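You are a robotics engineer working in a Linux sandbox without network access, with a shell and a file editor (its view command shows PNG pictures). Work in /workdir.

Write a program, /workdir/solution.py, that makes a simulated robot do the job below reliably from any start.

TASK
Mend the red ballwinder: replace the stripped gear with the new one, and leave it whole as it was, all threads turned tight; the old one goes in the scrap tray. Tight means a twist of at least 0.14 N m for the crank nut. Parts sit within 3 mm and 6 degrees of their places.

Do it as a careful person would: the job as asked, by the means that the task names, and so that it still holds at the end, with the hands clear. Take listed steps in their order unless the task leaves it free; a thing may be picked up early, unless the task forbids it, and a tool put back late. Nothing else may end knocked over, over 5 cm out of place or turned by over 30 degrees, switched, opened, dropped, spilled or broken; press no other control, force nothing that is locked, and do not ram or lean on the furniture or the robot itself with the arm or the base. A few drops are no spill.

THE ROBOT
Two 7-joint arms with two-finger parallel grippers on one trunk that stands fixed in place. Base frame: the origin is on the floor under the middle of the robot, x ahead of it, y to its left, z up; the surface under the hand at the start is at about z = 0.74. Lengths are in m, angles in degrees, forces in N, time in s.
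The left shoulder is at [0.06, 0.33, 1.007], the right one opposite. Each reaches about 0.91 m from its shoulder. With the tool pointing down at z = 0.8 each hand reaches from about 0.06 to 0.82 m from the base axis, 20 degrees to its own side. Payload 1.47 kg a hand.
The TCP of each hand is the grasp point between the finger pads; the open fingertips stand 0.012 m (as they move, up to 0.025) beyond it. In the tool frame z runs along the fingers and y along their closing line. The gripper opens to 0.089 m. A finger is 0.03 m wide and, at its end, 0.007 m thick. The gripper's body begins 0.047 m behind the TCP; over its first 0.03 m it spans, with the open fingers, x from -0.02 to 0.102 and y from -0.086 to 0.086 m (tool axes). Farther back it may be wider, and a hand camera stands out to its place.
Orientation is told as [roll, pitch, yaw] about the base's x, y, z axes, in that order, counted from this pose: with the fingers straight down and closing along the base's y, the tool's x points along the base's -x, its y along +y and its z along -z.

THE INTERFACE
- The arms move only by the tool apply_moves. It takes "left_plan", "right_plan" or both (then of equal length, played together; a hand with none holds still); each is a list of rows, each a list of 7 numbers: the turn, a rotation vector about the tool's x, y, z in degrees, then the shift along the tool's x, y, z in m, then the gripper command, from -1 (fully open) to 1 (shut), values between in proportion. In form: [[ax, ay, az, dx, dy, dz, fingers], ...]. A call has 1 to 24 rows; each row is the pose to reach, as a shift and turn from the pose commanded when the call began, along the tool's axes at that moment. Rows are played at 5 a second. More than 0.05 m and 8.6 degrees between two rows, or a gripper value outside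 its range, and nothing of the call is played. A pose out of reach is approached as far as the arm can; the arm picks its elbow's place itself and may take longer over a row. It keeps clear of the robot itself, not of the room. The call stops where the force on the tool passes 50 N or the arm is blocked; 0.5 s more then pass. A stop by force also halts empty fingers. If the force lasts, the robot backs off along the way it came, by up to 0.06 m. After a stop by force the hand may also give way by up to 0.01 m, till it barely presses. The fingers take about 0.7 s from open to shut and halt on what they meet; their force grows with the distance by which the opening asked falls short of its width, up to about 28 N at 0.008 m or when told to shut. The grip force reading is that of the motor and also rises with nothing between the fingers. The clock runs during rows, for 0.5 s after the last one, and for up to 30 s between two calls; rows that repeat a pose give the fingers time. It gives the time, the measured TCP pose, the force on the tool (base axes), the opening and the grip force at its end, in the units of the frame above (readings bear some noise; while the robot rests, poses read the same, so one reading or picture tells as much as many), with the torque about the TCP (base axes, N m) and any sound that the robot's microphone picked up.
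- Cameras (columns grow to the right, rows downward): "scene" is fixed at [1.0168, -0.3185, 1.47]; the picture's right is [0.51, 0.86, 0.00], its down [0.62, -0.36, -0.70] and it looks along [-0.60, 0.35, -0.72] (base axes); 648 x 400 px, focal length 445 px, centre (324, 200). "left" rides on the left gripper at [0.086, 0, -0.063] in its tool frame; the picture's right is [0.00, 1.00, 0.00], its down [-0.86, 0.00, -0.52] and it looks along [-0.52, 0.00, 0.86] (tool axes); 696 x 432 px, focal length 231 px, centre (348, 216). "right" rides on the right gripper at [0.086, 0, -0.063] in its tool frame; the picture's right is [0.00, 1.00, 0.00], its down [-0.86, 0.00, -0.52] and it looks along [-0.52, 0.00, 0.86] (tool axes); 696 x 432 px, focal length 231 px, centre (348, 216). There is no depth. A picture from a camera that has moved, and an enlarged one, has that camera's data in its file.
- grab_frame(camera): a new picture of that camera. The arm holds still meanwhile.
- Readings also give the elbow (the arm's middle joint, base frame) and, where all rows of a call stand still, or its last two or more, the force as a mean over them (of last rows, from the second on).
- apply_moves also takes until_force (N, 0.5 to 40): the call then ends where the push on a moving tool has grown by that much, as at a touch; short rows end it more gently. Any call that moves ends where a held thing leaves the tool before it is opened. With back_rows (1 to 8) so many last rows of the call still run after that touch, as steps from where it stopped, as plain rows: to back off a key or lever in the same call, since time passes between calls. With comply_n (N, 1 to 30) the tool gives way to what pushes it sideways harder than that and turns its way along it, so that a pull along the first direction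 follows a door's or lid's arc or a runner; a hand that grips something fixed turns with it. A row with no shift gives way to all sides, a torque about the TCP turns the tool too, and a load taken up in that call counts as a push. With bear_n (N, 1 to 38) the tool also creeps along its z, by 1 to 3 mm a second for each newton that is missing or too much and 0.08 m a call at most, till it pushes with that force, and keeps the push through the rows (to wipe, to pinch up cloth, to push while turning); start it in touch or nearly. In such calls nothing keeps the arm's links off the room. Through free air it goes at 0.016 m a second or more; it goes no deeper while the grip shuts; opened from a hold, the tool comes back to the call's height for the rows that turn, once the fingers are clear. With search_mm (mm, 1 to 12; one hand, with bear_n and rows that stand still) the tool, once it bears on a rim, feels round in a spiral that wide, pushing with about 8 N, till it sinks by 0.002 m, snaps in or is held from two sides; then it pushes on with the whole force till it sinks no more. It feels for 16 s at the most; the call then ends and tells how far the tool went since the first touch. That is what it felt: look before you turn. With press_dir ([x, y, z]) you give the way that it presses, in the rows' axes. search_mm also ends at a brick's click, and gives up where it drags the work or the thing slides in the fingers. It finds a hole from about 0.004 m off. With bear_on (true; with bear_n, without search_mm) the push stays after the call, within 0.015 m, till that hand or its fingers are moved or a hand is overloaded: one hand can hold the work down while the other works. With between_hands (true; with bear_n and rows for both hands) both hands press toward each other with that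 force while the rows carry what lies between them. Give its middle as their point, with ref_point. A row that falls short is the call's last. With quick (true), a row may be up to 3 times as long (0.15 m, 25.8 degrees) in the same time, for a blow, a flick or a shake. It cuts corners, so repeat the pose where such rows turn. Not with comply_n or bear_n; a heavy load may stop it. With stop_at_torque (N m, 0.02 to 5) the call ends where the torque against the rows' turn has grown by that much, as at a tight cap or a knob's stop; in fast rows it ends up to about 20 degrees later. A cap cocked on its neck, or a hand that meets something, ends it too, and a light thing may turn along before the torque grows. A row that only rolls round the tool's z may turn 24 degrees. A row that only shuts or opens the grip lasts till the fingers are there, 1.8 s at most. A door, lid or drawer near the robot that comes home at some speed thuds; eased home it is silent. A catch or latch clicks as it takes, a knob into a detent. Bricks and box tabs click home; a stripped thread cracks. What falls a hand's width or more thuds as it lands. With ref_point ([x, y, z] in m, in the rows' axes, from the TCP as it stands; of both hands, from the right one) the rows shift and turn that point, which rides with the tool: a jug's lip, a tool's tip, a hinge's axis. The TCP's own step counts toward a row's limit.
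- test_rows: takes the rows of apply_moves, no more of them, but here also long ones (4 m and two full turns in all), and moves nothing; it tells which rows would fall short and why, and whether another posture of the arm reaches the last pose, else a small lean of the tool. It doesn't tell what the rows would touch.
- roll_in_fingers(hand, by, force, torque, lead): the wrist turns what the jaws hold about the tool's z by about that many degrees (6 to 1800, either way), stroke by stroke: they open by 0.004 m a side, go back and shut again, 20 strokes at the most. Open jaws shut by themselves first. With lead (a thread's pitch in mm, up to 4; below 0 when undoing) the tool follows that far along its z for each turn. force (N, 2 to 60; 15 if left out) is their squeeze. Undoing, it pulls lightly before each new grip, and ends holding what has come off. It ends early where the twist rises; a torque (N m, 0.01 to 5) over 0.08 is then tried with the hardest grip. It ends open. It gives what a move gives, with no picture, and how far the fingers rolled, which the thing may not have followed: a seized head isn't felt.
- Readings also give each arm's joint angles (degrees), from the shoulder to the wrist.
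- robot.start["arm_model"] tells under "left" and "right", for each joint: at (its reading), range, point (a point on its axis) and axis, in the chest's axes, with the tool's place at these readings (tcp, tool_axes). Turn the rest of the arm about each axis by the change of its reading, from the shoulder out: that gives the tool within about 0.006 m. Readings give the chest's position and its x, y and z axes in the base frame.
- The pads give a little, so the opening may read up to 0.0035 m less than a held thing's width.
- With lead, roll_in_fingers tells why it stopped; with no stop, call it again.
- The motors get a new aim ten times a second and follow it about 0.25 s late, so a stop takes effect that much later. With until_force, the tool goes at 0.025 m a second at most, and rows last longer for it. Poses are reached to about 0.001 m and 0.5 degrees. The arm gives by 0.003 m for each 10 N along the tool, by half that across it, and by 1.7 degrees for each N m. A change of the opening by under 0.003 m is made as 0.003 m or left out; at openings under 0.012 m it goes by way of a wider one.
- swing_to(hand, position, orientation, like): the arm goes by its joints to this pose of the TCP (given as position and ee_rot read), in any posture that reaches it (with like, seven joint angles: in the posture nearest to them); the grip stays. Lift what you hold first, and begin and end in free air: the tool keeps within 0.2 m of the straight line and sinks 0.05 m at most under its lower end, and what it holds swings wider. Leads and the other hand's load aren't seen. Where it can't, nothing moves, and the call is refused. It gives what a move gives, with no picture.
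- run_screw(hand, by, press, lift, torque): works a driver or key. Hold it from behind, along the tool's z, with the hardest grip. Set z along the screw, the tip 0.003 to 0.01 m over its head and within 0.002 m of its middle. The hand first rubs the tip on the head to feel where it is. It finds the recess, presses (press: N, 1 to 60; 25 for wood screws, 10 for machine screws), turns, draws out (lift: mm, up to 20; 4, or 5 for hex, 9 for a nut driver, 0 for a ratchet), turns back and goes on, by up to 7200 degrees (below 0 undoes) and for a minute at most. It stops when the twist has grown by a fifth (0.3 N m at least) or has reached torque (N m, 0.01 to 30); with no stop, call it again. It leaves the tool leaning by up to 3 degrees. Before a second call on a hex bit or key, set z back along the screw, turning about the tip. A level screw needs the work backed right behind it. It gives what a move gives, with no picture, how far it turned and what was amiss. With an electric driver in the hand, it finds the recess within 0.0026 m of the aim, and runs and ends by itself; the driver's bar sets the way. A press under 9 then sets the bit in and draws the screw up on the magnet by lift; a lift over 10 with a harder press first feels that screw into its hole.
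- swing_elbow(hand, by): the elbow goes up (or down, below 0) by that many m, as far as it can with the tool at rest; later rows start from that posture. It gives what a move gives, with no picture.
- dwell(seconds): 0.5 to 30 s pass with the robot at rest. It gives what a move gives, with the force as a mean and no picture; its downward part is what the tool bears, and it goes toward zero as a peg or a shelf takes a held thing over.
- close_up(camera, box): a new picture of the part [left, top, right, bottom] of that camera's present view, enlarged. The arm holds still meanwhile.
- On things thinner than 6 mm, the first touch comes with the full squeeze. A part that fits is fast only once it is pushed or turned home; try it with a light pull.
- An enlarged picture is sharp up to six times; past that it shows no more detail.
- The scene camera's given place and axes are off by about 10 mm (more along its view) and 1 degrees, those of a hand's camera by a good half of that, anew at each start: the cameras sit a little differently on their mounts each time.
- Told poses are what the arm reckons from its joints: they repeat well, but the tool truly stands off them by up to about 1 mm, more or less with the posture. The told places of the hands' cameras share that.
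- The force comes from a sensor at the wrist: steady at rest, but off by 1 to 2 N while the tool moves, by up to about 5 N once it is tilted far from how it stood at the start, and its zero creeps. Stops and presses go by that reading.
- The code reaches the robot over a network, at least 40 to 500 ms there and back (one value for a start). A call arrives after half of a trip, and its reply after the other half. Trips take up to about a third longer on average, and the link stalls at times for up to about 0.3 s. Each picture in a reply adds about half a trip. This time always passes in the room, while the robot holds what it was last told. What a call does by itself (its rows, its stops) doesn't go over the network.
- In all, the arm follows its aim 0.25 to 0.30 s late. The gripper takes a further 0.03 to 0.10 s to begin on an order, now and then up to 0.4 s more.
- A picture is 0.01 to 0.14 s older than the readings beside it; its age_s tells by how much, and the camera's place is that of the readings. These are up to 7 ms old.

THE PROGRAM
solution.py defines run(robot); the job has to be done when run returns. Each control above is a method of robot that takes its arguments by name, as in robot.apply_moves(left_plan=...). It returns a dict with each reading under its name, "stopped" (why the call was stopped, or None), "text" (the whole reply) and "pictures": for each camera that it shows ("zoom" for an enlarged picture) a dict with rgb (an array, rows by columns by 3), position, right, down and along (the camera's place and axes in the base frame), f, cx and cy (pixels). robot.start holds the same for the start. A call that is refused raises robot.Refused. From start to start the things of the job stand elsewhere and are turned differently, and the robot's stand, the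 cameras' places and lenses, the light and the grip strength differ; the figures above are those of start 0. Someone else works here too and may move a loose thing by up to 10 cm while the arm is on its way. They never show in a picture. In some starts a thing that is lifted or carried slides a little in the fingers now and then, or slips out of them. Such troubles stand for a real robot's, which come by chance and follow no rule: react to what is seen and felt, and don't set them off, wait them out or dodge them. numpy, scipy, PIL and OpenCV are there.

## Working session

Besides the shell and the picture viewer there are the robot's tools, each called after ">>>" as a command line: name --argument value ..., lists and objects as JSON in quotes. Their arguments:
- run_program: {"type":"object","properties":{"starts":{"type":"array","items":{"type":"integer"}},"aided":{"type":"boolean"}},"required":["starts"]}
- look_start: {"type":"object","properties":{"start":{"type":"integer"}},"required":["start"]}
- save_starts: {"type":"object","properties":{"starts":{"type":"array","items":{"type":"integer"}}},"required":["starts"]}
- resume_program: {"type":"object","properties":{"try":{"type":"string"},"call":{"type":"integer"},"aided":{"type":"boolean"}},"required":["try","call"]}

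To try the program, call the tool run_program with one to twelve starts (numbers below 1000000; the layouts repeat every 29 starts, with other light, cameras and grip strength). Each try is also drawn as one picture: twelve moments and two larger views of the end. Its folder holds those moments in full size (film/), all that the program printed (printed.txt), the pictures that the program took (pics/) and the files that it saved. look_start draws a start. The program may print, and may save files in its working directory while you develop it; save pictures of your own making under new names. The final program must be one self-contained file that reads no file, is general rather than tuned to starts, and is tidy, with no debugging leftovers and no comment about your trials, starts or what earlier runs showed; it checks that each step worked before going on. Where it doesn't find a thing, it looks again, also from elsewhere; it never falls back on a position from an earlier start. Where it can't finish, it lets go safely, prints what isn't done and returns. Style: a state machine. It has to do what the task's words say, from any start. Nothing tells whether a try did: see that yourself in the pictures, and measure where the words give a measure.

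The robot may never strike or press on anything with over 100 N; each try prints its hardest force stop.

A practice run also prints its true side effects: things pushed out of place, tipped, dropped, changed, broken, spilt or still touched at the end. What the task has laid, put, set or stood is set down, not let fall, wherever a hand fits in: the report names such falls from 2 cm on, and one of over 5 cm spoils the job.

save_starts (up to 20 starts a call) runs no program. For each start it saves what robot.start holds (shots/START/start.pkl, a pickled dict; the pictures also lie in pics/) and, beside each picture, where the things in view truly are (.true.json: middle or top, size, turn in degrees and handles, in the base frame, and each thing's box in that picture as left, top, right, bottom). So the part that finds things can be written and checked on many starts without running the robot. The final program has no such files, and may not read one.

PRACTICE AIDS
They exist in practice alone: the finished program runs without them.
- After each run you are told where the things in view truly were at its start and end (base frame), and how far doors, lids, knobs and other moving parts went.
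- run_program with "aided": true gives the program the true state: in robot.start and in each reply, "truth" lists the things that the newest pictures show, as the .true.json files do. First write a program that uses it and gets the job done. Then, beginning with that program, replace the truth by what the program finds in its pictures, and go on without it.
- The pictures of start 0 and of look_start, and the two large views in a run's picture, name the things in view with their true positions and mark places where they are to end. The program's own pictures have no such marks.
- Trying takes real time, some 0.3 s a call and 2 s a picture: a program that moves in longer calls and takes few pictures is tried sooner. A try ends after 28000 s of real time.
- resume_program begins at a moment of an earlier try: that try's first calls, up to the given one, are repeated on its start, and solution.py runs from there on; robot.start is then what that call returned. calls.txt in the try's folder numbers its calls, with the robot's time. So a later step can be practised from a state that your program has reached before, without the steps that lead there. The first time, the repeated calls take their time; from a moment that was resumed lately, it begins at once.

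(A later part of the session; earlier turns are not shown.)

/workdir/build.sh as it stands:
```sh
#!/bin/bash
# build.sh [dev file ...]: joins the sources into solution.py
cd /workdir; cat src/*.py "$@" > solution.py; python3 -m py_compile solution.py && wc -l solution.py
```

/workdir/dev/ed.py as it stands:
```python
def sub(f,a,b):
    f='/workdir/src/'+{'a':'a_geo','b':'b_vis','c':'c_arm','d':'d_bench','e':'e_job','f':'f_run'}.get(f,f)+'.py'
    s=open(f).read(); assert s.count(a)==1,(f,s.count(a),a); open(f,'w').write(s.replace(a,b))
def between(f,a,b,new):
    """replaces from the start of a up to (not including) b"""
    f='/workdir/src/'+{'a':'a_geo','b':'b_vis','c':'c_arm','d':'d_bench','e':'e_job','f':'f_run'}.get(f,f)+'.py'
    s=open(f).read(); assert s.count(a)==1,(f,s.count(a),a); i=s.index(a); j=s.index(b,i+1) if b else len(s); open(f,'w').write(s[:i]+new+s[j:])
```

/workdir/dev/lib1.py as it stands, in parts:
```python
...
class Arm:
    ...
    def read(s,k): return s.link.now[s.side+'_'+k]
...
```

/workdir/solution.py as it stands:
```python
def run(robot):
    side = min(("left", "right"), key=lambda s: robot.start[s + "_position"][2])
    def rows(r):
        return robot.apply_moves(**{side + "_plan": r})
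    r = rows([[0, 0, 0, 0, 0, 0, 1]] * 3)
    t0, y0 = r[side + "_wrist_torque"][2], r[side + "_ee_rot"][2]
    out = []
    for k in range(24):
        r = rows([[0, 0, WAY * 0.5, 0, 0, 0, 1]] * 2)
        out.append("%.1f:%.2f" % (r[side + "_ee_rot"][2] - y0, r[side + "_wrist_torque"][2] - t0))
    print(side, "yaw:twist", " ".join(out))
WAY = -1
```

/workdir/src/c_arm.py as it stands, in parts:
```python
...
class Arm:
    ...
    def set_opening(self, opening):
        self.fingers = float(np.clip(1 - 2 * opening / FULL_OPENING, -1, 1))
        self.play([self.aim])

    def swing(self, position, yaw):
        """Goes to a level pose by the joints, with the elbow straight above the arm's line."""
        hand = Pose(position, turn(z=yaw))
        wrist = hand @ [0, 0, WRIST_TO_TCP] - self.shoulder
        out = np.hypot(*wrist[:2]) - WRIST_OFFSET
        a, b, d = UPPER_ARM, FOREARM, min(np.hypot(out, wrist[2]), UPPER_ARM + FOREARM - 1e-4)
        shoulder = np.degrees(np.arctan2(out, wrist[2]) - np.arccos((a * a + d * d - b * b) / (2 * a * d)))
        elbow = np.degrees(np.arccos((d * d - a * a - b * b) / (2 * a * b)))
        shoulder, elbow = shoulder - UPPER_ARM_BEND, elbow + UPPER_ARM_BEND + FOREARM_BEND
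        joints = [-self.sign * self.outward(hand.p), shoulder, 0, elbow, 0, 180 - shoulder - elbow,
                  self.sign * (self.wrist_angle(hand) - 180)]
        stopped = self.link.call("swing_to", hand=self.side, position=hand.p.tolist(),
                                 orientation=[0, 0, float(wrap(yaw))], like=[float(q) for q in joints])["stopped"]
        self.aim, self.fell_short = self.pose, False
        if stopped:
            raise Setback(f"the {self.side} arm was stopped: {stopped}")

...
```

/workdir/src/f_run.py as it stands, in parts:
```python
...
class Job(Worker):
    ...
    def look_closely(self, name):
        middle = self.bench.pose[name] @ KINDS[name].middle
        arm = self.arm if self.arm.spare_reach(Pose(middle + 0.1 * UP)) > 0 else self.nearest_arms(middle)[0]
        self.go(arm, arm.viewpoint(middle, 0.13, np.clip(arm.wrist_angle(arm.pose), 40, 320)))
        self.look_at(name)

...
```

>>> resume_program --try "024_start202" --call 289

```text
start 202: the program ran to its end; ended at 901 s after 25 calls; force stops 0; side effects: baller nut is still touched; picture: runs/025_start202/film.png
truly, at the start (base frame, m): ballwinder base middle [0.552, -0.042, 0.798], turned -108.0 degrees; new gear middle [0.709, -0.222, 0.765], turned -75.0 degrees; gear guard middle [0.563, -0.009, 0.78], turned -108.0 degrees; ballwinder crank middle [0.548, 0.007, 0.81], turned -108.0 degrees; crank nut middle [0.566, 0.001, 0.81], turned -108.0 degrees; scrap tray top [0.6, 0.209, 0.744], turned -96.0 degrees
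truly, at the end (base frame, m): ballwinder base middle [0.553, -0.042, 0.798], turned -109.0 degrees; new gear middle [0.567, 0.0, 0.779], turned -49.0 degrees; gear guard middle [0.564, -0.008, 0.78], turned -108.0 degrees; ballwinder crank middle [0.549, 0.007, 0.81], turned -110.0 degrees; crank nut middle [0.567, 0.001, 0.81], turned -96.0 degrees; stripped gear middle [0.6, 0.21, 0.76], turned -88.0 degrees; scrap tray top [0.6, 0.209, 0.744], turned -96.0 degrees; scrap tray middle [0.6, 0.209, 0.75], turned -96.0 degrees; repair board middle [0.709, -0.254, 0.751], turned -83.0 degrees; small yellow t-shirt middle [0.595, 0.41, 0.751], its own corners (two of the hem, then the upper outer ends) [[0.636, 0.306, 0.754], [0.561, 0.297, 0.748], [0.532, 0.372, 0.749], [0.663, 0.39, 0.751]], the middle of its top edge [0.613, 0.301, 0.75], 27% lying open
truly, parts that move: bead organiser red lid turns from 0 (shut) to 110 (open) degrees: -0 at the start, -0 to -0 on the way, -0 at the end; bead organiser orange lid turns from 0 (shut) to 110 (open) degrees: -0 at the start, -0 to -0 on the way, -0 at the end; bead organiser yellow lid turns from 0 (shut) to 110 (open) degrees: -0 at the start, -0 to -0 on the way, -0 at the end; bead organiser green lid turns from 0 (shut) to 110 (open) degrees: -0 at the start, -0 to -0 on the way, -0 at the end
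right yaw:twist 0.1:-0.20 0.2:-0.25 0.9:-0.24 1.5:-0.24 2.1:-0.24 2.7:-0.23 2.7:-0.23 3.4:-0.23 4.0:-0.24 4.6:-0.22 5.3:-0.23 5.3:-0.17 6.0:-0.23 6.7:-0.21 6.8:-0.22 7.5:-0.19 8.2:-0.20 8.4:-0.19 9.1:-0.18 9.4:-0.20 10.1:-0.18 10.4:-0.19 11.1:-0.16 11.3:-0.16
```

```bash
cd /workdir && ./build.sh dev/trace.py && mkdir -p dev/old/src_024 && cp src/*.py dev/old/src_024/
```

```text
1954 solution.py
```

>>> run_program --starts '[213,214,215,216,217,218,219,220,221,222,223,224]'

```text
start 213: the program ran to its end; ended at 972 s after 340 calls; force stops 0; side effects: none; picture: runs/026_start213/film.png
truly, at the start (base frame, m): ballwinder base middle [0.699, 0.037, 0.798], turned 36.0 degrees; new gear middle [0.777, 0.277, 0.765], turned 82.0 degrees; gear guard middle [0.67, 0.017, 0.78], turned 36.0 degrees; ballwinder crank middle [0.674, -0.005, 0.81], turned 36.0 degrees; crank nut middle [0.662, 0.011, 0.81], turned 36.0 degrees; stripped gear middle [0.662, 0.011, 0.779], turned 36.0 degrees; scrap tray top [0.749, -0.212, 0.744], turned 88.0 degrees; scrap tray middle [0.749, -0.212, 0.75], turned 88.0 degrees
truly, at the end (base frame, m): ballwinder base middle [0.698, 0.038, 0.798], turned 36.0 degrees; new gear middle [0.662, 0.011, 0.779], turned 94.0 degrees; gear guard middle [0.67, 0.016, 0.78], turned 36.0 degrees; ballwinder crank middle [0.672, -0.004, 0.81], turned 34.0 degrees; crank nut middle [0.662, 0.011, 0.81], turned -170.0 degrees; stripped gear middle [0.738, -0.213, 0.76], turned 16.0 degrees; scrap tray top [0.749, -0.212, 0.744], turned 88.0 degrees
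416 PICK: the guard slipped out of the fingers
539 PICK: the new gear isn't where it was
675 FIT: the left hand was stopped: stopped in row 10 (left hand): the held thing left the tool; the commanded pose is now the measured one
972 Done: the new gear is in, the nut is tight and the old gear is in the tray.

start 214: the program ran to its end; ended at 840 s after 302 calls; force stops 0; side effects: none; picture: runs/026_start214/film.png
truly, at the start (base frame, m): ballwinder base middle [0.634, 0.01, 0.798], turned 101.0 degrees; new gear middle [0.636, 0.2, 0.763], turned -147.0 degrees; gear guard middle [0.641, -0.025, 0.78], turned 101.0 degrees; ballwinder crank middle [0.661, -0.03, 0.81], turned 101.0 degrees; crank nut middle [0.643, -0.034, 0.81], turned 101.0 degrees; stripped gear middle [0.643, -0.034, 0.779], turned 101.0 degrees; scrap tray top [0.704, -0.245, 0.744], turned 92.0 degrees
truly, at the end (base frame, m): ballwinder base middle [0.633, 0.01, 0.798], turned 101.0 degrees; new gear middle [0.642, -0.034, 0.779], turned -139.0 degrees; gear guard middle [0.641, -0.025, 0.78], turned 101.0 degrees; ballwinder crank middle [0.66, -0.031, 0.81], turned 100.0 degrees; crank nut middle [0.642, -0.034, 0.81], turned -79.0 degrees; stripped gear middle [0.704, -0.246, 0.76], turned 81.0 degrees; scrap tray top [0.704, -0.245, 0.744], turned 92.0 degrees
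840 Done: the new gear is in, the nut is tight and the old gear is in the tray.

start 215: the program ran to its end; ended at 870 s after 287 calls; force stops 0; side effects: none; picture: runs/026_start215/film.png
truly, at the start (base frame, m): ballwinder base middle [0.652, 0.028, 0.798], turned 110.0 degrees; new gear middle [0.592, 0.279, 0.762], turned -91.0 degrees; gear guard middle [0.665, -0.005, 0.78], turned 110.0 degrees; ballwinder crank middle [0.686, -0.007, 0.81], turned 110.0 degrees; crank nut middle [0.668, -0.014, 0.81], turned 110.0 degrees; stripped gear middle [0.668, -0.014, 0.779], turned 110.0 degrees; scrap tray top [0.705, -0.229, 0.744], turned 113.0 degrees; scrap tray middle [0.705, -0.229, 0.75], turned 113.0 degrees; repair board middle [0.66, 0.251, 0.751], turned 89.0 degrees
truly, at the end (base frame, m): ballwinder base middle [0.652, 0.028, 0.798], turned 110.0 degrees; new gear middle [0.668, -0.014, 0.779], turned -130.0 degrees; gear guard middle [0.665, -0.005, 0.78], turned 111.0 degrees; ballwinder crank middle [0.685, -0.007, 0.81], turned 110.0 degrees; crank nut middle [0.668, -0.014, 0.81], turned 164.0 degrees; stripped gear middle [0.704, -0.228, 0.76], turned 91.0 degrees; scrap tray top [0.705, -0.229, 0.744], turned 113.0 degrees; repair board middle [0.66, 0.251, 0.751], turned 89.0 degrees
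634 PICK: the nut isn't where it was
870 Done: the new gear is in, the nut is tight and the old gear is in the tray.

start 216: the program ran to its end; ended at 824 s after 304 calls; force stops 0; side effects: none; picture: runs/026_start216/film.png
truly, at the start (base frame, m): ballwinder base middle [0.69, 0.076, 0.798], turned 60.0 degrees; new gear middle [0.574, 0.3, 0.765], turned -118.0 degrees; gear guard middle [0.672, 0.045, 0.78], turned 60.0 degrees; ballwinder crank middle [0.684, 0.027, 0.81], turned 60.0 degrees; crank nut middle [0.667, 0.036, 0.81], turned 60.0 degrees; stripped gear middle [0.667, 0.036, 0.779], turned 60.0 degrees; scrap tray top [0.72, -0.198, 0.744], turned 78.0 degrees; repair board middle [0.632, 0.274, 0.751], turned 106.0 degrees
truly, at the end (base frame, m): ballwinder base middle [0.688, 0.076, 0.798], turned 59.0 degrees; new gear middle [0.665, 0.037, 0.779], turned -120.0 degrees; gear guard middle [0.671, 0.046, 0.78], turned 59.0 degrees; ballwinder crank middle [0.681, 0.027, 0.81], turned 58.0 degrees; crank nut middle [0.665, 0.037, 0.81], turned 164.0 degrees; stripped gear middle [0.72, -0.199, 0.76], turned 40.0 degrees; scrap tray top [0.72, -0.198, 0.744], turned 78.0 degrees; repair board middle [0.632, 0.274, 0.751], turned 106.0 degrees
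824 Done: the new gear is in, the nut is tight and the old gear is in the tray.

start 217: the program ran to its end; ended at 989 s after 313 calls; force stops 0; side effects: none; picture: runs/026_start217/film.png
truly, at the start (base frame, m): ballwinder base middle [0.623, 0.103, 0.798], turned 83.0 degrees; new gear middle [0.578, 0.311, 0.762], turned -83.0 degrees; gear guard middle [0.619, 0.068, 0.78], turned 83.0 degrees; ballwinder crank middle [0.637, 0.056, 0.81], turned 83.0 degrees; crank nut middle [0.618, 0.058, 0.81], turned 83.0 degrees; stripped gear middle [0.618, 0.058, 0.779], turned 83.0 degrees; scrap tray top [0.688, -0.1, 0.744], turned 77.0 degrees; repair board middle [0.655, 0.294, 0.751], turned 106.0 degrees; scrap tray middle [0.688, -0.1, 0.75], turned 77.0 degrees
truly, at the end (base frame, m): ballwinder base middle [0.623, 0.102, 0.798], turned 83.0 degrees; new gear middle [0.617, 0.058, 0.779], turned -158.0 degrees; gear guard middle [0.619, 0.067, 0.78], turned 83.0 degrees; ballwinder crank middle [0.636, 0.056, 0.81], turned 83.0 degrees; crank nut middle [0.618, 0.058, 0.81], turned 83.0 degrees; stripped gear middle [0.689, -0.1, 0.76], turned 62.0 degrees; scrap tray top [0.688, -0.1, 0.744], turned 77.0 degrees; repair board middle [0.655, 0.294, 0.751], turned 106.0 degrees
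544 PICK: the new gear isn't where it was
989 Done: the new gear is in, the nut is tight and the old gear is in the tray.

start 218: the program ran to its end; ended at 824 s after 309 calls; force stops 0; side effects: none; picture: runs/026_start218/film.png
truly, at the start (base frame, m): ballwinder base middle [0.612, 0.003, 0.798], turned 58.0 degrees; new gear middle [0.627, 0.281, 0.765], turned -145.0 degrees; gear guard middle [0.593, -0.027, 0.78], turned 58.0 degrees; ballwinder crank middle [0.604, -0.045, 0.81], turned 58.0 degrees; crank nut middle [0.588, -0.035, 0.81], turned 58.0 degrees; scrap tray top [0.687, -0.219, 0.744], turned 81.0 degrees; scrap tray middle [0.687, -0.219, 0.75], turned 81.0 degrees
truly, at the end (base frame, m): ballwinder base middle [0.612, 0.003, 0.798], turned 58.0 degrees; new gear middle [0.588, -0.035, 0.779], turned 179.0 degrees; gear guard middle [0.593, -0.027, 0.78], turned 58.0 degrees; ballwinder crank middle [0.604, -0.045, 0.81], turned 58.0 degrees; crank nut middle [0.588, -0.035, 0.81], turned 137.0 degrees; stripped gear middle [0.686, -0.221, 0.76], turned 38.0 degrees; scrap tray top [0.687, -0.219, 0.744], turned 81.0 degrees; small yellow t-shirt middle [0.664, -0.425, 0.751], its own corners (two of the hem, then the upper outer ends) [[0.636, -0.316, 0.754], [0.712, -0.316, 0.748], [0.731, -0.395, 0.749], [0.599, -0.396, 0.751]], the middle of its top edge [0.659, -0.314, 0.75], 27% lying open; repair board middle [0.64, 0.247, 0.751], turned 96.0 degrees
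824 Done: the new gear is in, the nut is tight and the old gear is in the tray.

start 219: the program ran to its end; ended at 907 s after 357 calls; force stops 0; side effects: none; picture: runs/026_start219/film.png
truly, at the start (base frame, m): ballwinder base middle [0.654, 0.066, 0.798], turned -3.0 degrees; new gear middle [0.711, 0.211, 0.765], turned 76.0 degrees; gear guard middle [0.619, 0.068, 0.78], turned -3.0 degrees; ballwinder crank middle [0.608, 0.049, 0.81], turned -3.0 degrees; crank nut middle [0.609, 0.068, 0.81], turned -3.0 degrees; scrap tray top [0.727, -0.221, 0.744], turned 106.0 degrees; repair board middle [0.744, 0.237, 0.751], turned 81.0 degrees
truly, at the end (base frame, m): ballwinder base middle [0.654, 0.066, 0.798], turned -4.0 degrees; new gear middle [0.609, 0.069, 0.779], turned 58.0 degrees; gear guard middle [0.618, 0.068, 0.78], turned -4.0 degrees; ballwinder crank middle [0.608, 0.05, 0.81], turned -4.0 degrees; crank nut middle [0.609, 0.069, 0.81], turned 146.0 degrees; stripped gear middle [0.727, -0.22, 0.76], turned -26.0 degrees; scrap tray top [0.727, -0.221, 0.744], turned 106.0 degrees
407 PUT_DOWN: the right hand was stopped: stopped in row 11 (right hand): the held thing left the tool; the commanded pose is now the measured one
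535 FIT: the right hand was stopped: stopped in row 5 (right hand): the held thing left the tool; the commanded pose is now the measured one
569 FIT: the right hand was stopped: stopped in row 10 (right hand): the held thing left the tool; the commanded pose is now the measured one
906 Done: the new gear is in, the nut is tight and the old gear is in the tray.

start 220: the program ran to its end; ended at 869 s after 303 calls; force stops 0; side effects: none; picture: runs/026_start220/film.png
truly, at the start (base frame, m): ballwinder base middle [0.638, 0.027, 0.798], turned -108.0 degrees; new gear middle [0.737, -0.269, 0.765], turned -159.0 degrees; gear guard middle [0.649, 0.061, 0.78], turned -108.0 degrees; ballwinder crank middle [0.634, 0.076, 0.81], turned -108.0 degrees; crank nut middle [0.652, 0.07, 0.81], turned -108.0 degrees; scrap tray top [0.689, 0.234, 0.744], turned -80.0 degrees
truly, at the end (base frame, m): ballwinder base middle [0.638, 0.028, 0.798], turned -108.0 degrees; new gear middle [0.653, 0.071, 0.779], turned -108.0 degrees; gear guard middle [0.65, 0.062, 0.78], turned -108.0 degrees; ballwinder crank middle [0.635, 0.077, 0.81], turned -109.0 degrees; crank nut middle [0.652, 0.07, 0.81], turned -123.0 degrees; stripped gear middle [0.688, 0.234, 0.76], turned -88.0 degrees; scrap tray top [0.689, 0.234, 0.744], turned -80.0 degrees; bead organiser red lid middle [0.319, -0.545, 0.786], turned to -0.0 degrees (shut 0.0, open 110.0); bead organiser orange lid middle [0.279, -0.55, 0.786], turned to -0.0 degrees (shut 0.0, open 110.0); bead organiser yellow lid middle [0.24, -0.554, 0.786], turned to -0.0 degrees (shut 0.0, open 110.0); bead organiser green lid middle [0.2, -0.559, 0.786], turned to -0.0 degrees (shut 0.0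, open 110.0); bead organiser middle [0.22, -0.559, 0.772], turned -173.0 degrees; bead organiser blue lid middle [0.161, -0.564, 0.786], turned to -0.0 degrees (shut 0.0, open 110.0); small yellow t-shirt middle [0.63, 0.44, 0.751], its own corners (two of the hem, then the upper outer ends) [[0.671, 0.335, 0.754], [0.596, 0.326, 0.748], [0.567, 0.402, 0.749], [0.698, 0.419, 0.751]], the middle of its top edge [0.649, 0.33, 0.75], 27% lying open; bead organiser purple lid middle [0.122, -0.568, 0.786], turned to -0.0 degrees (shut 0.0, open 110.0)
truly, parts that move: bead organiser red lid turns from 0 (shut) to 110 (open) degrees: -0 at the start, -0 to -0 on the way, -0 at the end; bead organiser orange lid turns from 0 (shut) to 110 (open) degrees: -0 at the start, -0 to -0 on the way, -0 at the end; bead organiser yellow lid turns from 0 (shut) to 110 (open) degrees: -0 at the start, -0 to -0 on the way, -0 at the end; bead organiser green lid turns from 0 (shut) to 110 (open) degrees: -0 at the start, -0 to -0 on the way, -0 at the end; bead organiser blue lid turns from 0 (shut) to 110 (open) degrees: -0 at the start, -0 to -0 on the way, -0 at the end; bead organiser purple lid turns from 0 (shut) to 110 (open) degrees: -0 at the start, -0 to -0 on the way, -0 at the end
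868 Done: the new gear is in, the nut is tight and the old gear is in the tray.

start 221: the program ran to its end; ended at 876 s after 307 calls; force stops 0; side effects: none; picture: runs/026_start221/film.png
truly, at the start (base frame, m): ballwinder base middle [0.576, 0.027, 0.798], turned 75.0 degrees; new gear middle [0.613, 0.23, 0.765], turned -10.0 degrees; gear guard middle [0.567, -0.007, 0.78], turned 75.0 degrees; ballwinder crank middle [0.583, -0.021, 0.81], turned 75.0 degrees; crank nut middle [0.565, -0.017, 0.81], turned 75.0 degrees; scrap tray top [0.691, -0.218, 0.744], turned 102.0 degrees; repair board middle [0.655, 0.235, 0.751], turned 95.0 degrees
truly, at the end (base frame, m): ballwinder base middle [0.576, 0.027, 0.798], turned 75.0 degrees; new gear middle [0.564, -0.017, 0.779], turned -44.0 degrees; gear guard middle [0.567, -0.008, 0.78], turned 75.0 degrees; ballwinder crank middle [0.583, -0.021, 0.81], turned 75.0 degrees; crank nut middle [0.565, -0.017, 0.81], turned -16.0 degrees; stripped gear middle [0.692, -0.218, 0.76], turned 55.0 degrees; scrap tray top [0.691, -0.218, 0.744], turned 102.0 degrees; repair board middle [0.655, 0.235, 0.751], turned 95.0 degrees
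876 Done: the new gear is in, the nut is tight and the old gear is in the tray.

start 222: the program ran to its end; ended at 921 s after 307 calls; force stops 0; side effects: none; picture: runs/026_start222/film.png
truly, at the start (base frame, m): ballwinder base middle [0.694, -0.054, 0.798], turned -8.0 degrees; new gear middle [0.687, 0.155, 0.765], turned 138.0 degrees; gear guard middle [0.659, -0.049, 0.78], turned -8.0 degrees; ballwinder crank middle [0.647, -0.067, 0.81], turned -8.0 degrees; crank nut middle [0.65, -0.048, 0.81], turned -8.0 degrees; scrap tray top [0.644, -0.279, 0.744], turned 101.0 degrees; repair board middle [0.64, 0.152, 0.751], turned 73.0 degrees
truly, at the end (base frame, m): ballwinder base middle [0.694, -0.054, 0.798], turned -8.0 degrees; new gear middle [0.649, -0.047, 0.779], turned 108.0 degrees; gear guard middle [0.659, -0.049, 0.78], turned -8.0 degrees; ballwinder crank middle [0.646, -0.066, 0.81], turned -10.0 degrees; crank nut middle [0.649, -0.048, 0.81], turned 122.0 degrees; stripped gear middle [0.644, -0.279, 0.76], turned -29.0 degrees; scrap tray top [0.644, -0.279, 0.744], turned 101.0 degrees; scrap tray middle [0.644, -0.279, 0.75], turned 101.0 degrees; small yellow t-shirt middle [0.645, -0.498, 0.751], its own corners (two of the hem, then the upper outer ends) [[0.62, -0.389, 0.754], [0.696, -0.391, 0.748], [0.713, -0.47, 0.749], [0.581, -0.468, 0.751]], the middle of its top edge [0.643, -0.388, 0.75], 27% lying open
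598 PICK: the guard isn't where it was
921 Done: the new gear is in, the nut is tight and the old gear is in the tray.

start 223: the program ran to its end; ended at 807 s after 285 calls; force stops 0; side effects: none; picture: runs/026_start223/film.png
truly, at the start (base frame, m): ballwinder base middle [0.525, 0.001, 0.798], turned 81.0 degrees; new gear middle [0.698, 0.235, 0.764], turned -77.0 degrees; gear guard middle [0.519, -0.034, 0.78], turned 81.0 degrees; ballwinder crank middle [0.536, -0.047, 0.81], turned 81.0 degrees; crank nut middle [0.517, -0.044, 0.81], turned 81.0 degrees; stripped gear middle [0.517, -0.044, 0.779], turned 81.0 degrees; scrap tray top [0.639, -0.198, 0.744], turned 82.0 degrees; scrap tray middle [0.639, -0.198, 0.75], turned 82.0 degrees
truly, at the end (base frame, m): ballwinder base middle [0.525, 0.0, 0.798], turned 81.0 degrees; new gear middle [0.517, -0.044, 0.779], turned -100.0 degrees; gear guard middle [0.519, -0.034, 0.78], turned 81.0 degrees; ballwinder crank middle [0.536, -0.048, 0.81], turned 78.0 degrees; crank nut middle [0.517, -0.044, 0.81], turned -155.0 degrees; stripped gear middle [0.64, -0.197, 0.76], turned 60.0 degrees; scrap tray top [0.639, -0.198, 0.744], turned 82.0 degrees; repair board middle [0.638, 0.247, 0.751], turned 81.0 degrees; small yellow t-shirt middle [0.66, -0.436, 0.751], its own corners (two of the hem, then the upper outer ends) [[0.633, -0.327, 0.754], [0.708, -0.328, 0.748], [0.727, -0.406, 0.749], [0.595, -0.407, 0.751]], the middle of its top edge [0.656, -0.325, 0.75], 27% lying open
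807 Done: the new gear is in, the nut is tight and the old gear is in the tray.

start 224: the program ran to its end; ended at 974 s after 378 calls; force stops 0; side effects: none; picture: runs/026_start224/film.png
truly, at the start (base frame, m): ballwinder base middle [0.678, 0.01, 0.798], turned 63.0 degrees; new gear middle [0.648, 0.241, 0.765], turned -97.0 degrees; gear guard middle [0.662, -0.021, 0.78], turned 63.0 degrees; ballwinder crank middle [0.674, -0.039, 0.81], turned 63.0 degrees; crank nut middle [0.657, -0.03, 0.81], turned 63.0 degrees; stripped gear middle [0.658, -0.03, 0.779], turned 63.0 degrees; scrap tray top [0.611, -0.21, 0.744], turned 82.0 degrees; scrap tray middle [0.611, -0.21, 0.75], turned 82.0 degrees; repair board middle [0.6, 0.24, 0.751], turned 71.0 degrees; small yellow t-shirt middle [0.646, -0.458, 0.751], its own corners (two of the hem, then the upper outer ends) [[0.616, -0.35, 0.754], [0.691, -0.349, 0.748], [0.712, -0.426, 0.749], [0.58, -0.43, 0.751]], the middle of its top edge [0.638, -0.347, 0.75], 27% lying open
truly, at the end (base frame, m): ballwinder base middle [0.678, 0.01, 0.798], turned 63.0 degrees; new gear middle [0.657, -0.03, 0.779], turned -116.0 degrees; gear guard middle [0.662, -0.022, 0.78], turned 63.0 degrees; ballwinder crank middle [0.674, -0.039, 0.81], turned 63.0 degrees; crank nut middle [0.657, -0.03, 0.81], turned -116.0 degrees; stripped gear middle [0.61, -0.213, 0.76], turned 43.0 degrees; scrap tray top [0.611, -0.21, 0.744], turned 82.0 degrees; repair board middle [0.6, 0.24, 0.751], turned 71.0 degrees; small yellow t-shirt middle [0.646, -0.458, 0.751], its own corners (two of the hem, then the upper outer ends) [[0.616, -0.35, 0.754], [0.691, -0.349, 0.748], [0.712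, -0.426, 0.749], [0.58, -0.43, 0.751]], the middle of its top edge [0.638, -0.347, 0.75], 27% lying open; scrap tray middle [0.611, -0.21, 0.75], turned 82.0 degrees
554 FIT: the left hand was stopped: stopped in row 5 (left hand): the held thing left the tool; the commanded pose is now the measured one
657 FIT: the right hand was stopped: stopped in row 10 (right hand): the held thing left the tool; the commanded pose is now the measured one
974 Done: the new gear is in, the nut is tight and the old gear is in the tray.
```

```bash
cd /workdir && wc -l solution.py && ls runs | tail -14 && diff -r src dev/old/src_024 && echo same; for d in runs/026_*; do echo -n "${d##*start}: "; awk '/== TIGHTEN/{f=1} /== INSPECT/{f=0} f' $d/my_log.txt | grep -E 'roll_|          nut ' | sed -E 's/.*fingers rolled: ([0-9.-]*).*(twist|strokes).*/R\1\2/; s/strokes//; s/.* nut \[[^ ]* [^ ]* ([^]]*)\].*/h\1/' | tr '\n' ' '; echo; done; grep -E '==|!!' runs/026_start217/my_log.txt | cut -c1-70 | sed -n 18,32p
```

```text
1954 solution.py
024_start212
025_start202
026_start213
026_start214
026_start215
026_start216
026_start217
026_start218
026_start219
026_start220
026_start221
026_start222
026_start223
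026_start224
same
213: h6.3 R860.0 h3.3 R860.0 h0.4 R225.0 h-0.6 R31.0twist h-0.1 
214: h6.5 R860.0 h3.6 R860.0 h0.7 R224.0twist h-0.2 
215: h6.7 R860.0 h3.8 R860.0 h0.6 R234.0twist h-0.0 
216: h6.1 R860.0 h4.5 R860.0 h1.0 R240.0twist h0.3 
217: h6.5 R860.0 h3.7 R860.0 h0.6 R233.0twist h-0.2 
218: h6.7 R860.0 h3.7 R860.0 h0.4 R210.0 h0.2 R20.0twist h-0.3 
219: h6.8 R860.0 h3.3 R860.0 h0.6 R218.0twist h-0.3 
220: h6.2 R860.0 h3.8 R860.0 h0.3 R193.0 h-0.1 R41.0twist h-0.1 
221: h6.3 R860.0 h3.6 R860.0 h0.8 R234.0twist h-0.6 
222: h6.2 R860.0 h3.5 R860.0 h0.6 R223.0twist h-0.1 
223: h6.8 R860.0 h3.8 R860.0 h0.5 R239.0 h-0.3 R1.0twist h0.1 
224: h6.3 R860.0 h3.6 R860.0 h0.6 R210.0twist h-0.2 
  501.9 == CHOOSE old gear [] real 1193 cpu 35
  501.9 == PUT_DOWN old gear [] real 1193 cpu 35
  522.6 == CHOOSE old gear [] real 1234 cpu 37
  522.6 == PICK new gear [] real 1234 cpu 37
  543.7 !! PICK: the new gear isn't where it was
  543.7 == RECOVER new gear [] real 1267 cpu 39
  549.4 == SURVEY new gear [] real 1273 cpu 39
  549.4 == SEARCH new gear [] real 1273 cpu 39
  553.7 == CHOOSE new gear [] real 1288 cpu 42
  553.7 == PICK new gear [] real 1288 cpu 42
  576.1 == CHOOSE new gear [] real 1323 cpu 43
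  576.1 == FIT new gear [] real 1323 cpu 43
  613.2 == CHOOSE new gear ['new gear'] real 1408 cpu 44
  613.2 == PICK guard ['new gear'] real 1408 cpu 44
  639.6 == CHOOSE guard ['new gear'] real 1451 cpu 45
```

View /workdir/runs/026_start219/film.png

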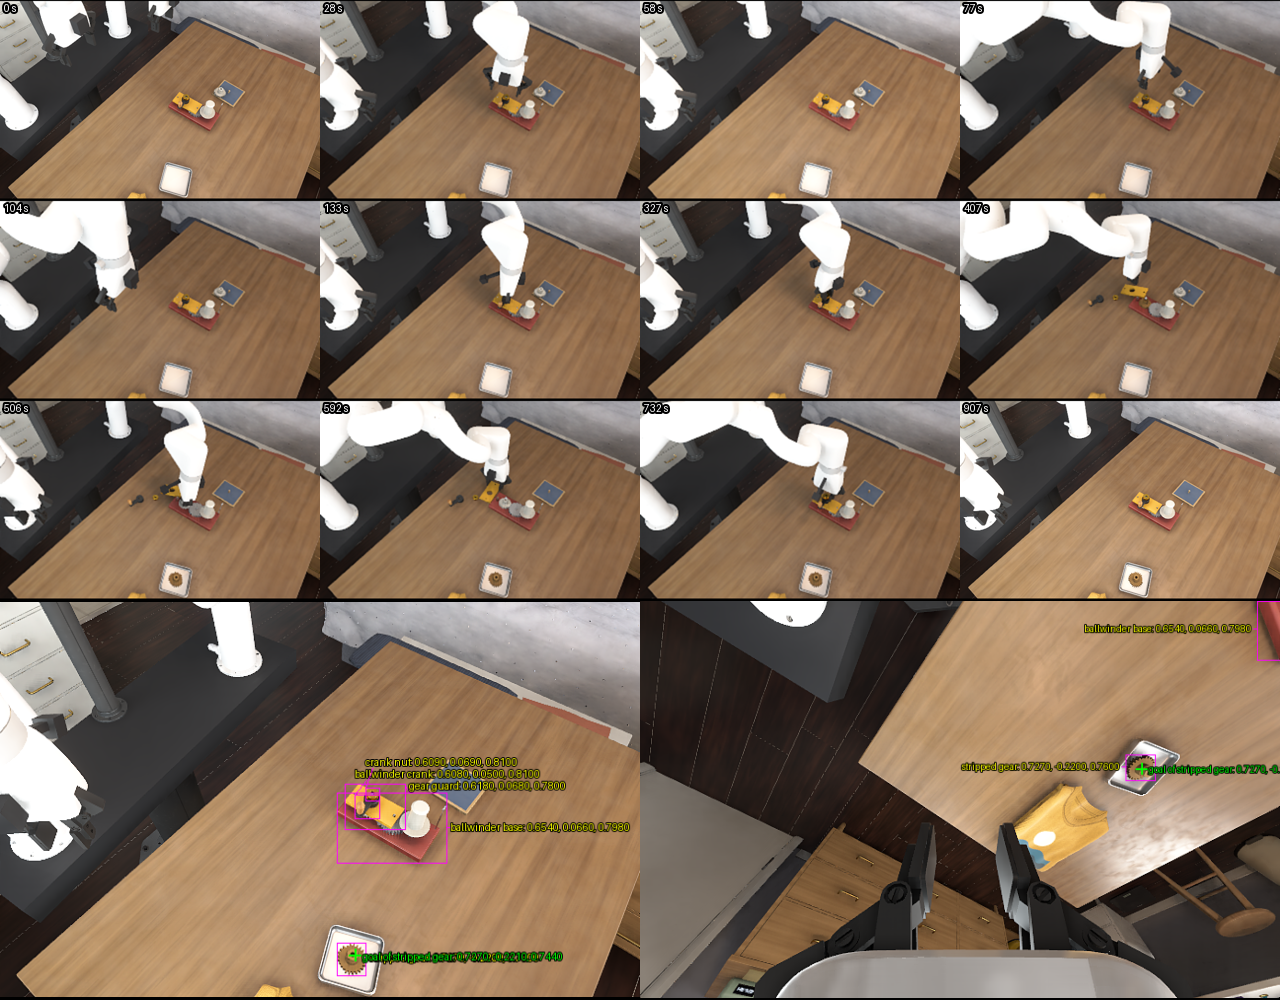

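```bash
cd /workdir && for d in runs/017_* runs/024_* runs/026_*; do awk -v d=${d##*start} '/==/{s=$3" "$4" "$5} /!!/&&/slipped|left the tool/{printf "%s t=%s %s; ", d, $1, s; n=1} END{if(n)print ""}' $d/my_log.txt | sed "s/\[[^;]*;/;/g"; done; awk '$1>=520 && $1<=572' runs/026_start219/my_log.txt | grep -E 'apply|held|!!' | sed 's/q \[[^]]*\]//; s/  */ /g' | cut -c1-170
```

```text
106 t=549.8 FIT new gear; 106 t=646.9 FIT guard ; 106 t=674.9 PICK guard ; 
108 t=619.1 PICK guard ; 108 t=655.8 FIT guard ; 
110 t=536.2 PICK guard ; 110 t=600.5 FIT crank ; 
207 t=401.5 PICK guard ; 
213 t=415.6 PICK guard ; 213 t=674.6 FIT guard ; 
219 t=407.0 PUT_DOWN guard ; 219 t=535.1 FIT guard ; 219 t=568.8 FIT guard ; 
224 t=554.1 FIT guard ; 224 t=656.8 FIT nut ; 
 521.8 apply r 14 [519.4 109.9 825.8] yaw 7.0 lean (0.8 -13.3) w 35.9 F [-0.1, -0.1, -0.2] Tz 0.000 
 523.2 apply r 1 [519.4 109.9 825.7] yaw 7.0 lean (0.8 -13.3) w 65.9 F [-0.1, 0.0, -0.2] Tz 0.000 
 523.2 grip right [530.9 108.9 778.1] yaw 7.1 lean (-1.0 -14.3) held [-10.0 0.0 -24.0] yaw 0.0 lean (0.0 0.0) w 0.054 -> winder left 0
 524.4 apply r 1 [523.2 110.7 807.4] yaw 7.1 lean (-0.9 -14.0) w 65.9 F [0.0, 0.0, -0.4] Tz 0.000 
 527.0 apply r 10 {'until_force': 5} [530.1 110.4 777.8] yaw 7.2 lean (-0.9 -14.0) w 65.9 F [0.1, -0.2, 0.1] Tz 0.010 
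 527.8 apply r 1 [530.7 109.4 778.2] yaw 7.1 lean (-0.9 -14.0) w 65.9 F [0.3, -0.2, 0.1] Tz 0.010 
 528.6 apply r 1 [531.3 108.5 778.0] yaw 7.1 lean (-0.9 -14.0) w 65.9 F [0.3, 0.1, 0.1] Tz 0.000 
 529.4 apply r 1 [531.2 108.6 778.1] yaw 7.2 lean (-0.9 -14.0) w 65.9 F [0.2, -0.1, 0.2] Tz 0.010 
 531.2 apply r 1 [531.1 108.6 778.1] yaw 7.1 lean (-0.9 -14.0) w 53.8 F [0.2, 0.0, 0.2] Tz 0.000 
 533.2 apply r 6 {'until_force': 10} [530.4 110.6 799.9] yaw 7.1 lean (-0.9 -14.0) w 53.8 F [-0.1, 0.2, -0.5] Tz -0.010 
 533.2 held True guard [-10.3 0.0 -23.8] yaw 0.1 lean (-0.2 -0.2)
 535.1 apply r 18 [542.3 96.8 832.7] yaw 5.5 lean (-0.5 -11.8) w 3.1 F [0.4, 0.6, 0.3] Tz -0.010 stopped in row 5 (right hand): the held thing left the tool; the commande
 535.1 !! FIT: the right hand was stopped: stopped in row 5 (right hand): the held thing left the tool; the commanded pose is now the measured one
 538.9 apply r 24 {'until_force': 3} [542.5 97.4 790.6] yaw 5.4 lean (-0.6 -11.8) w 0.0 F [-0.5, 0.2, 0.6] Tz 0.010 stopped in row 16 (right hand): the force on the tool 
 540.0 apply r 1 [543.1 97.0 791.5] yaw 5.4 lean (-0.6 -11.9) w 12.1 F [0.7, 0.5, 1.7] Tz 0.010 
 542.9 apply r 11 [537.7 96.9 910.2] yaw 5.4 lean (-0.6 -11.8) w 12.1 F [-0.1, -0.3, 0.0] Tz 0.020 
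 545.3 apply r 9 [545.9 96.4 959.1] yaw -18.7 lean (-0.1 0.0) w 12.1 F [-0.1, -0.1, 0.0] Tz 0.000 
 546.7 apply r 1 [546.0 96.8 959.7] yaw -18.7 lean (0.0 0.0) w 88.9 F [-0.2, -0.1, 0.1] Tz -0.010 
 546.7 grip right [528.7 108.0 777.8] yaw -169.6 lean (-1.4 -13.7) held [-10.0 0.0 -24.0] yaw 0.0 lean (0.0 0.0) w 0.054 -> winder left 0
 548.8 apply r 1 [546.0 96.8 959.7] yaw -18.7 lean (0.0 0.0) w 65.5 F [0.0, -0.1, 0.2] Tz 0.000 
 554.3 apply r 24 [516.9 108.4 826.5] yaw -169.6 lean (-1.3 -13.8) w 65.5 F [0.1, -0.3, 0.2] Tz 0.020 
 555.3 apply r 2 [517.2 108.5 826.0] yaw -169.4 lean (-1.2 -13.8) w 65.5 F [-0.1, -0.7, 0.4] Tz 0.030 
 556.1 apply r 1 [517.2 108.5 826.0] yaw -169.4 lean (-1.2 -13.8) w 65.5 F [-0.3, -0.9, 0.2] Tz 0.040 
 556.1 grip right [528.9 108.1 778.0] yaw -169.5 lean (-0.8 -14.1) held [-10.0 0.0 -24.0] yaw 0.0 lean (0.0 0.0) w 0.054 -> winder left 0
 557.1 apply r 1 [521.5 108.0 807.2] yaw -169.5 lean (-1.1 -14.1) w 65.5 F [0.1, 0.0, 0.0] Tz 0.000 
 560.0 apply r 11 {'until_force': 5} [528.8 107.0 777.3] yaw -169.5 lean (-1.1 -14.1) w 65.5 F [-0.3, 0.1, -0.2] Tz 0.010 
 560.9 apply r 1 [529.2 108.5 778.4] yaw -169.5 lean (-1.1 -14.1) w 65.5 F [-0.5, -0.8, -0.3] Tz 0.030 
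 561.7 apply r 1 [529.1 108.5 778.3] yaw -169.5 lean (-1.1 -14.1) w 65.5 F [-0.5, -0.7, -0.4] Tz 0.030 
 563.2 apply r 1 [528.3 108.4 778.3] yaw -169.5 lean (-0.9 -14.1) w 53.8 F [-0.5, -0.9, 2.4] Tz 0.040 
 565.1 apply r 6 {'until_force': 10} [528.0 107.6 800.1] yaw -169.5 lean (-1.0 -14.2) w 53.8 F [-0.3, -0.2, -0.7] Tz 0.010 
 565.1 held True guard [-9.9 -0.1 -24.0] yaw 0.1 lean (-0.2 -0.2)
 568.8 apply r 24 [556.2 75.8 836.4] yaw -115.6 lean (-0.6 -9.4) w 0.0 F [-0.3, -0.5, 0.1] Tz 0.030 stopped in row 10 (right hand): the held thing left the tool; the comm
 568.8 !! FIT: the right hand was stopped: stopped in row 10 (right hand): the held thing left the tool; the commanded pose is now the measured one
 570.8 apply r 7 [552.9 76.1 910.2] yaw -115.6 lean (-0.5 -9.4) w 0.0 F [0.2, 0.0, -0.5] Tz 0.000 
```

```bash
cd /workdir && cat > /tmp/e3.py <<'EOF'
exec(open('/workdir/dev/ed.py').read())
sub('f','''        arm = self.arm
        pinching = arm.fingers == 1 and arm.opening > 0.003
''','''        arm = self.arm
        pinching = arm.is_pinching()
''')
sub('c','''    def swing(self, position, yaw):
''','''    def is_pinching(self):
        """Whether something keeps the fingers apart once they have had the time to shut."""
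        if self.fingers < 1:
            return False
        self.set_opening(0)
        return self.opening > 0.003

    def swing(self, position, yaw):
''')
EOF
python /tmp/e3.py && ./build.sh dev/trace.py
```

```text
1961 solution.py
```

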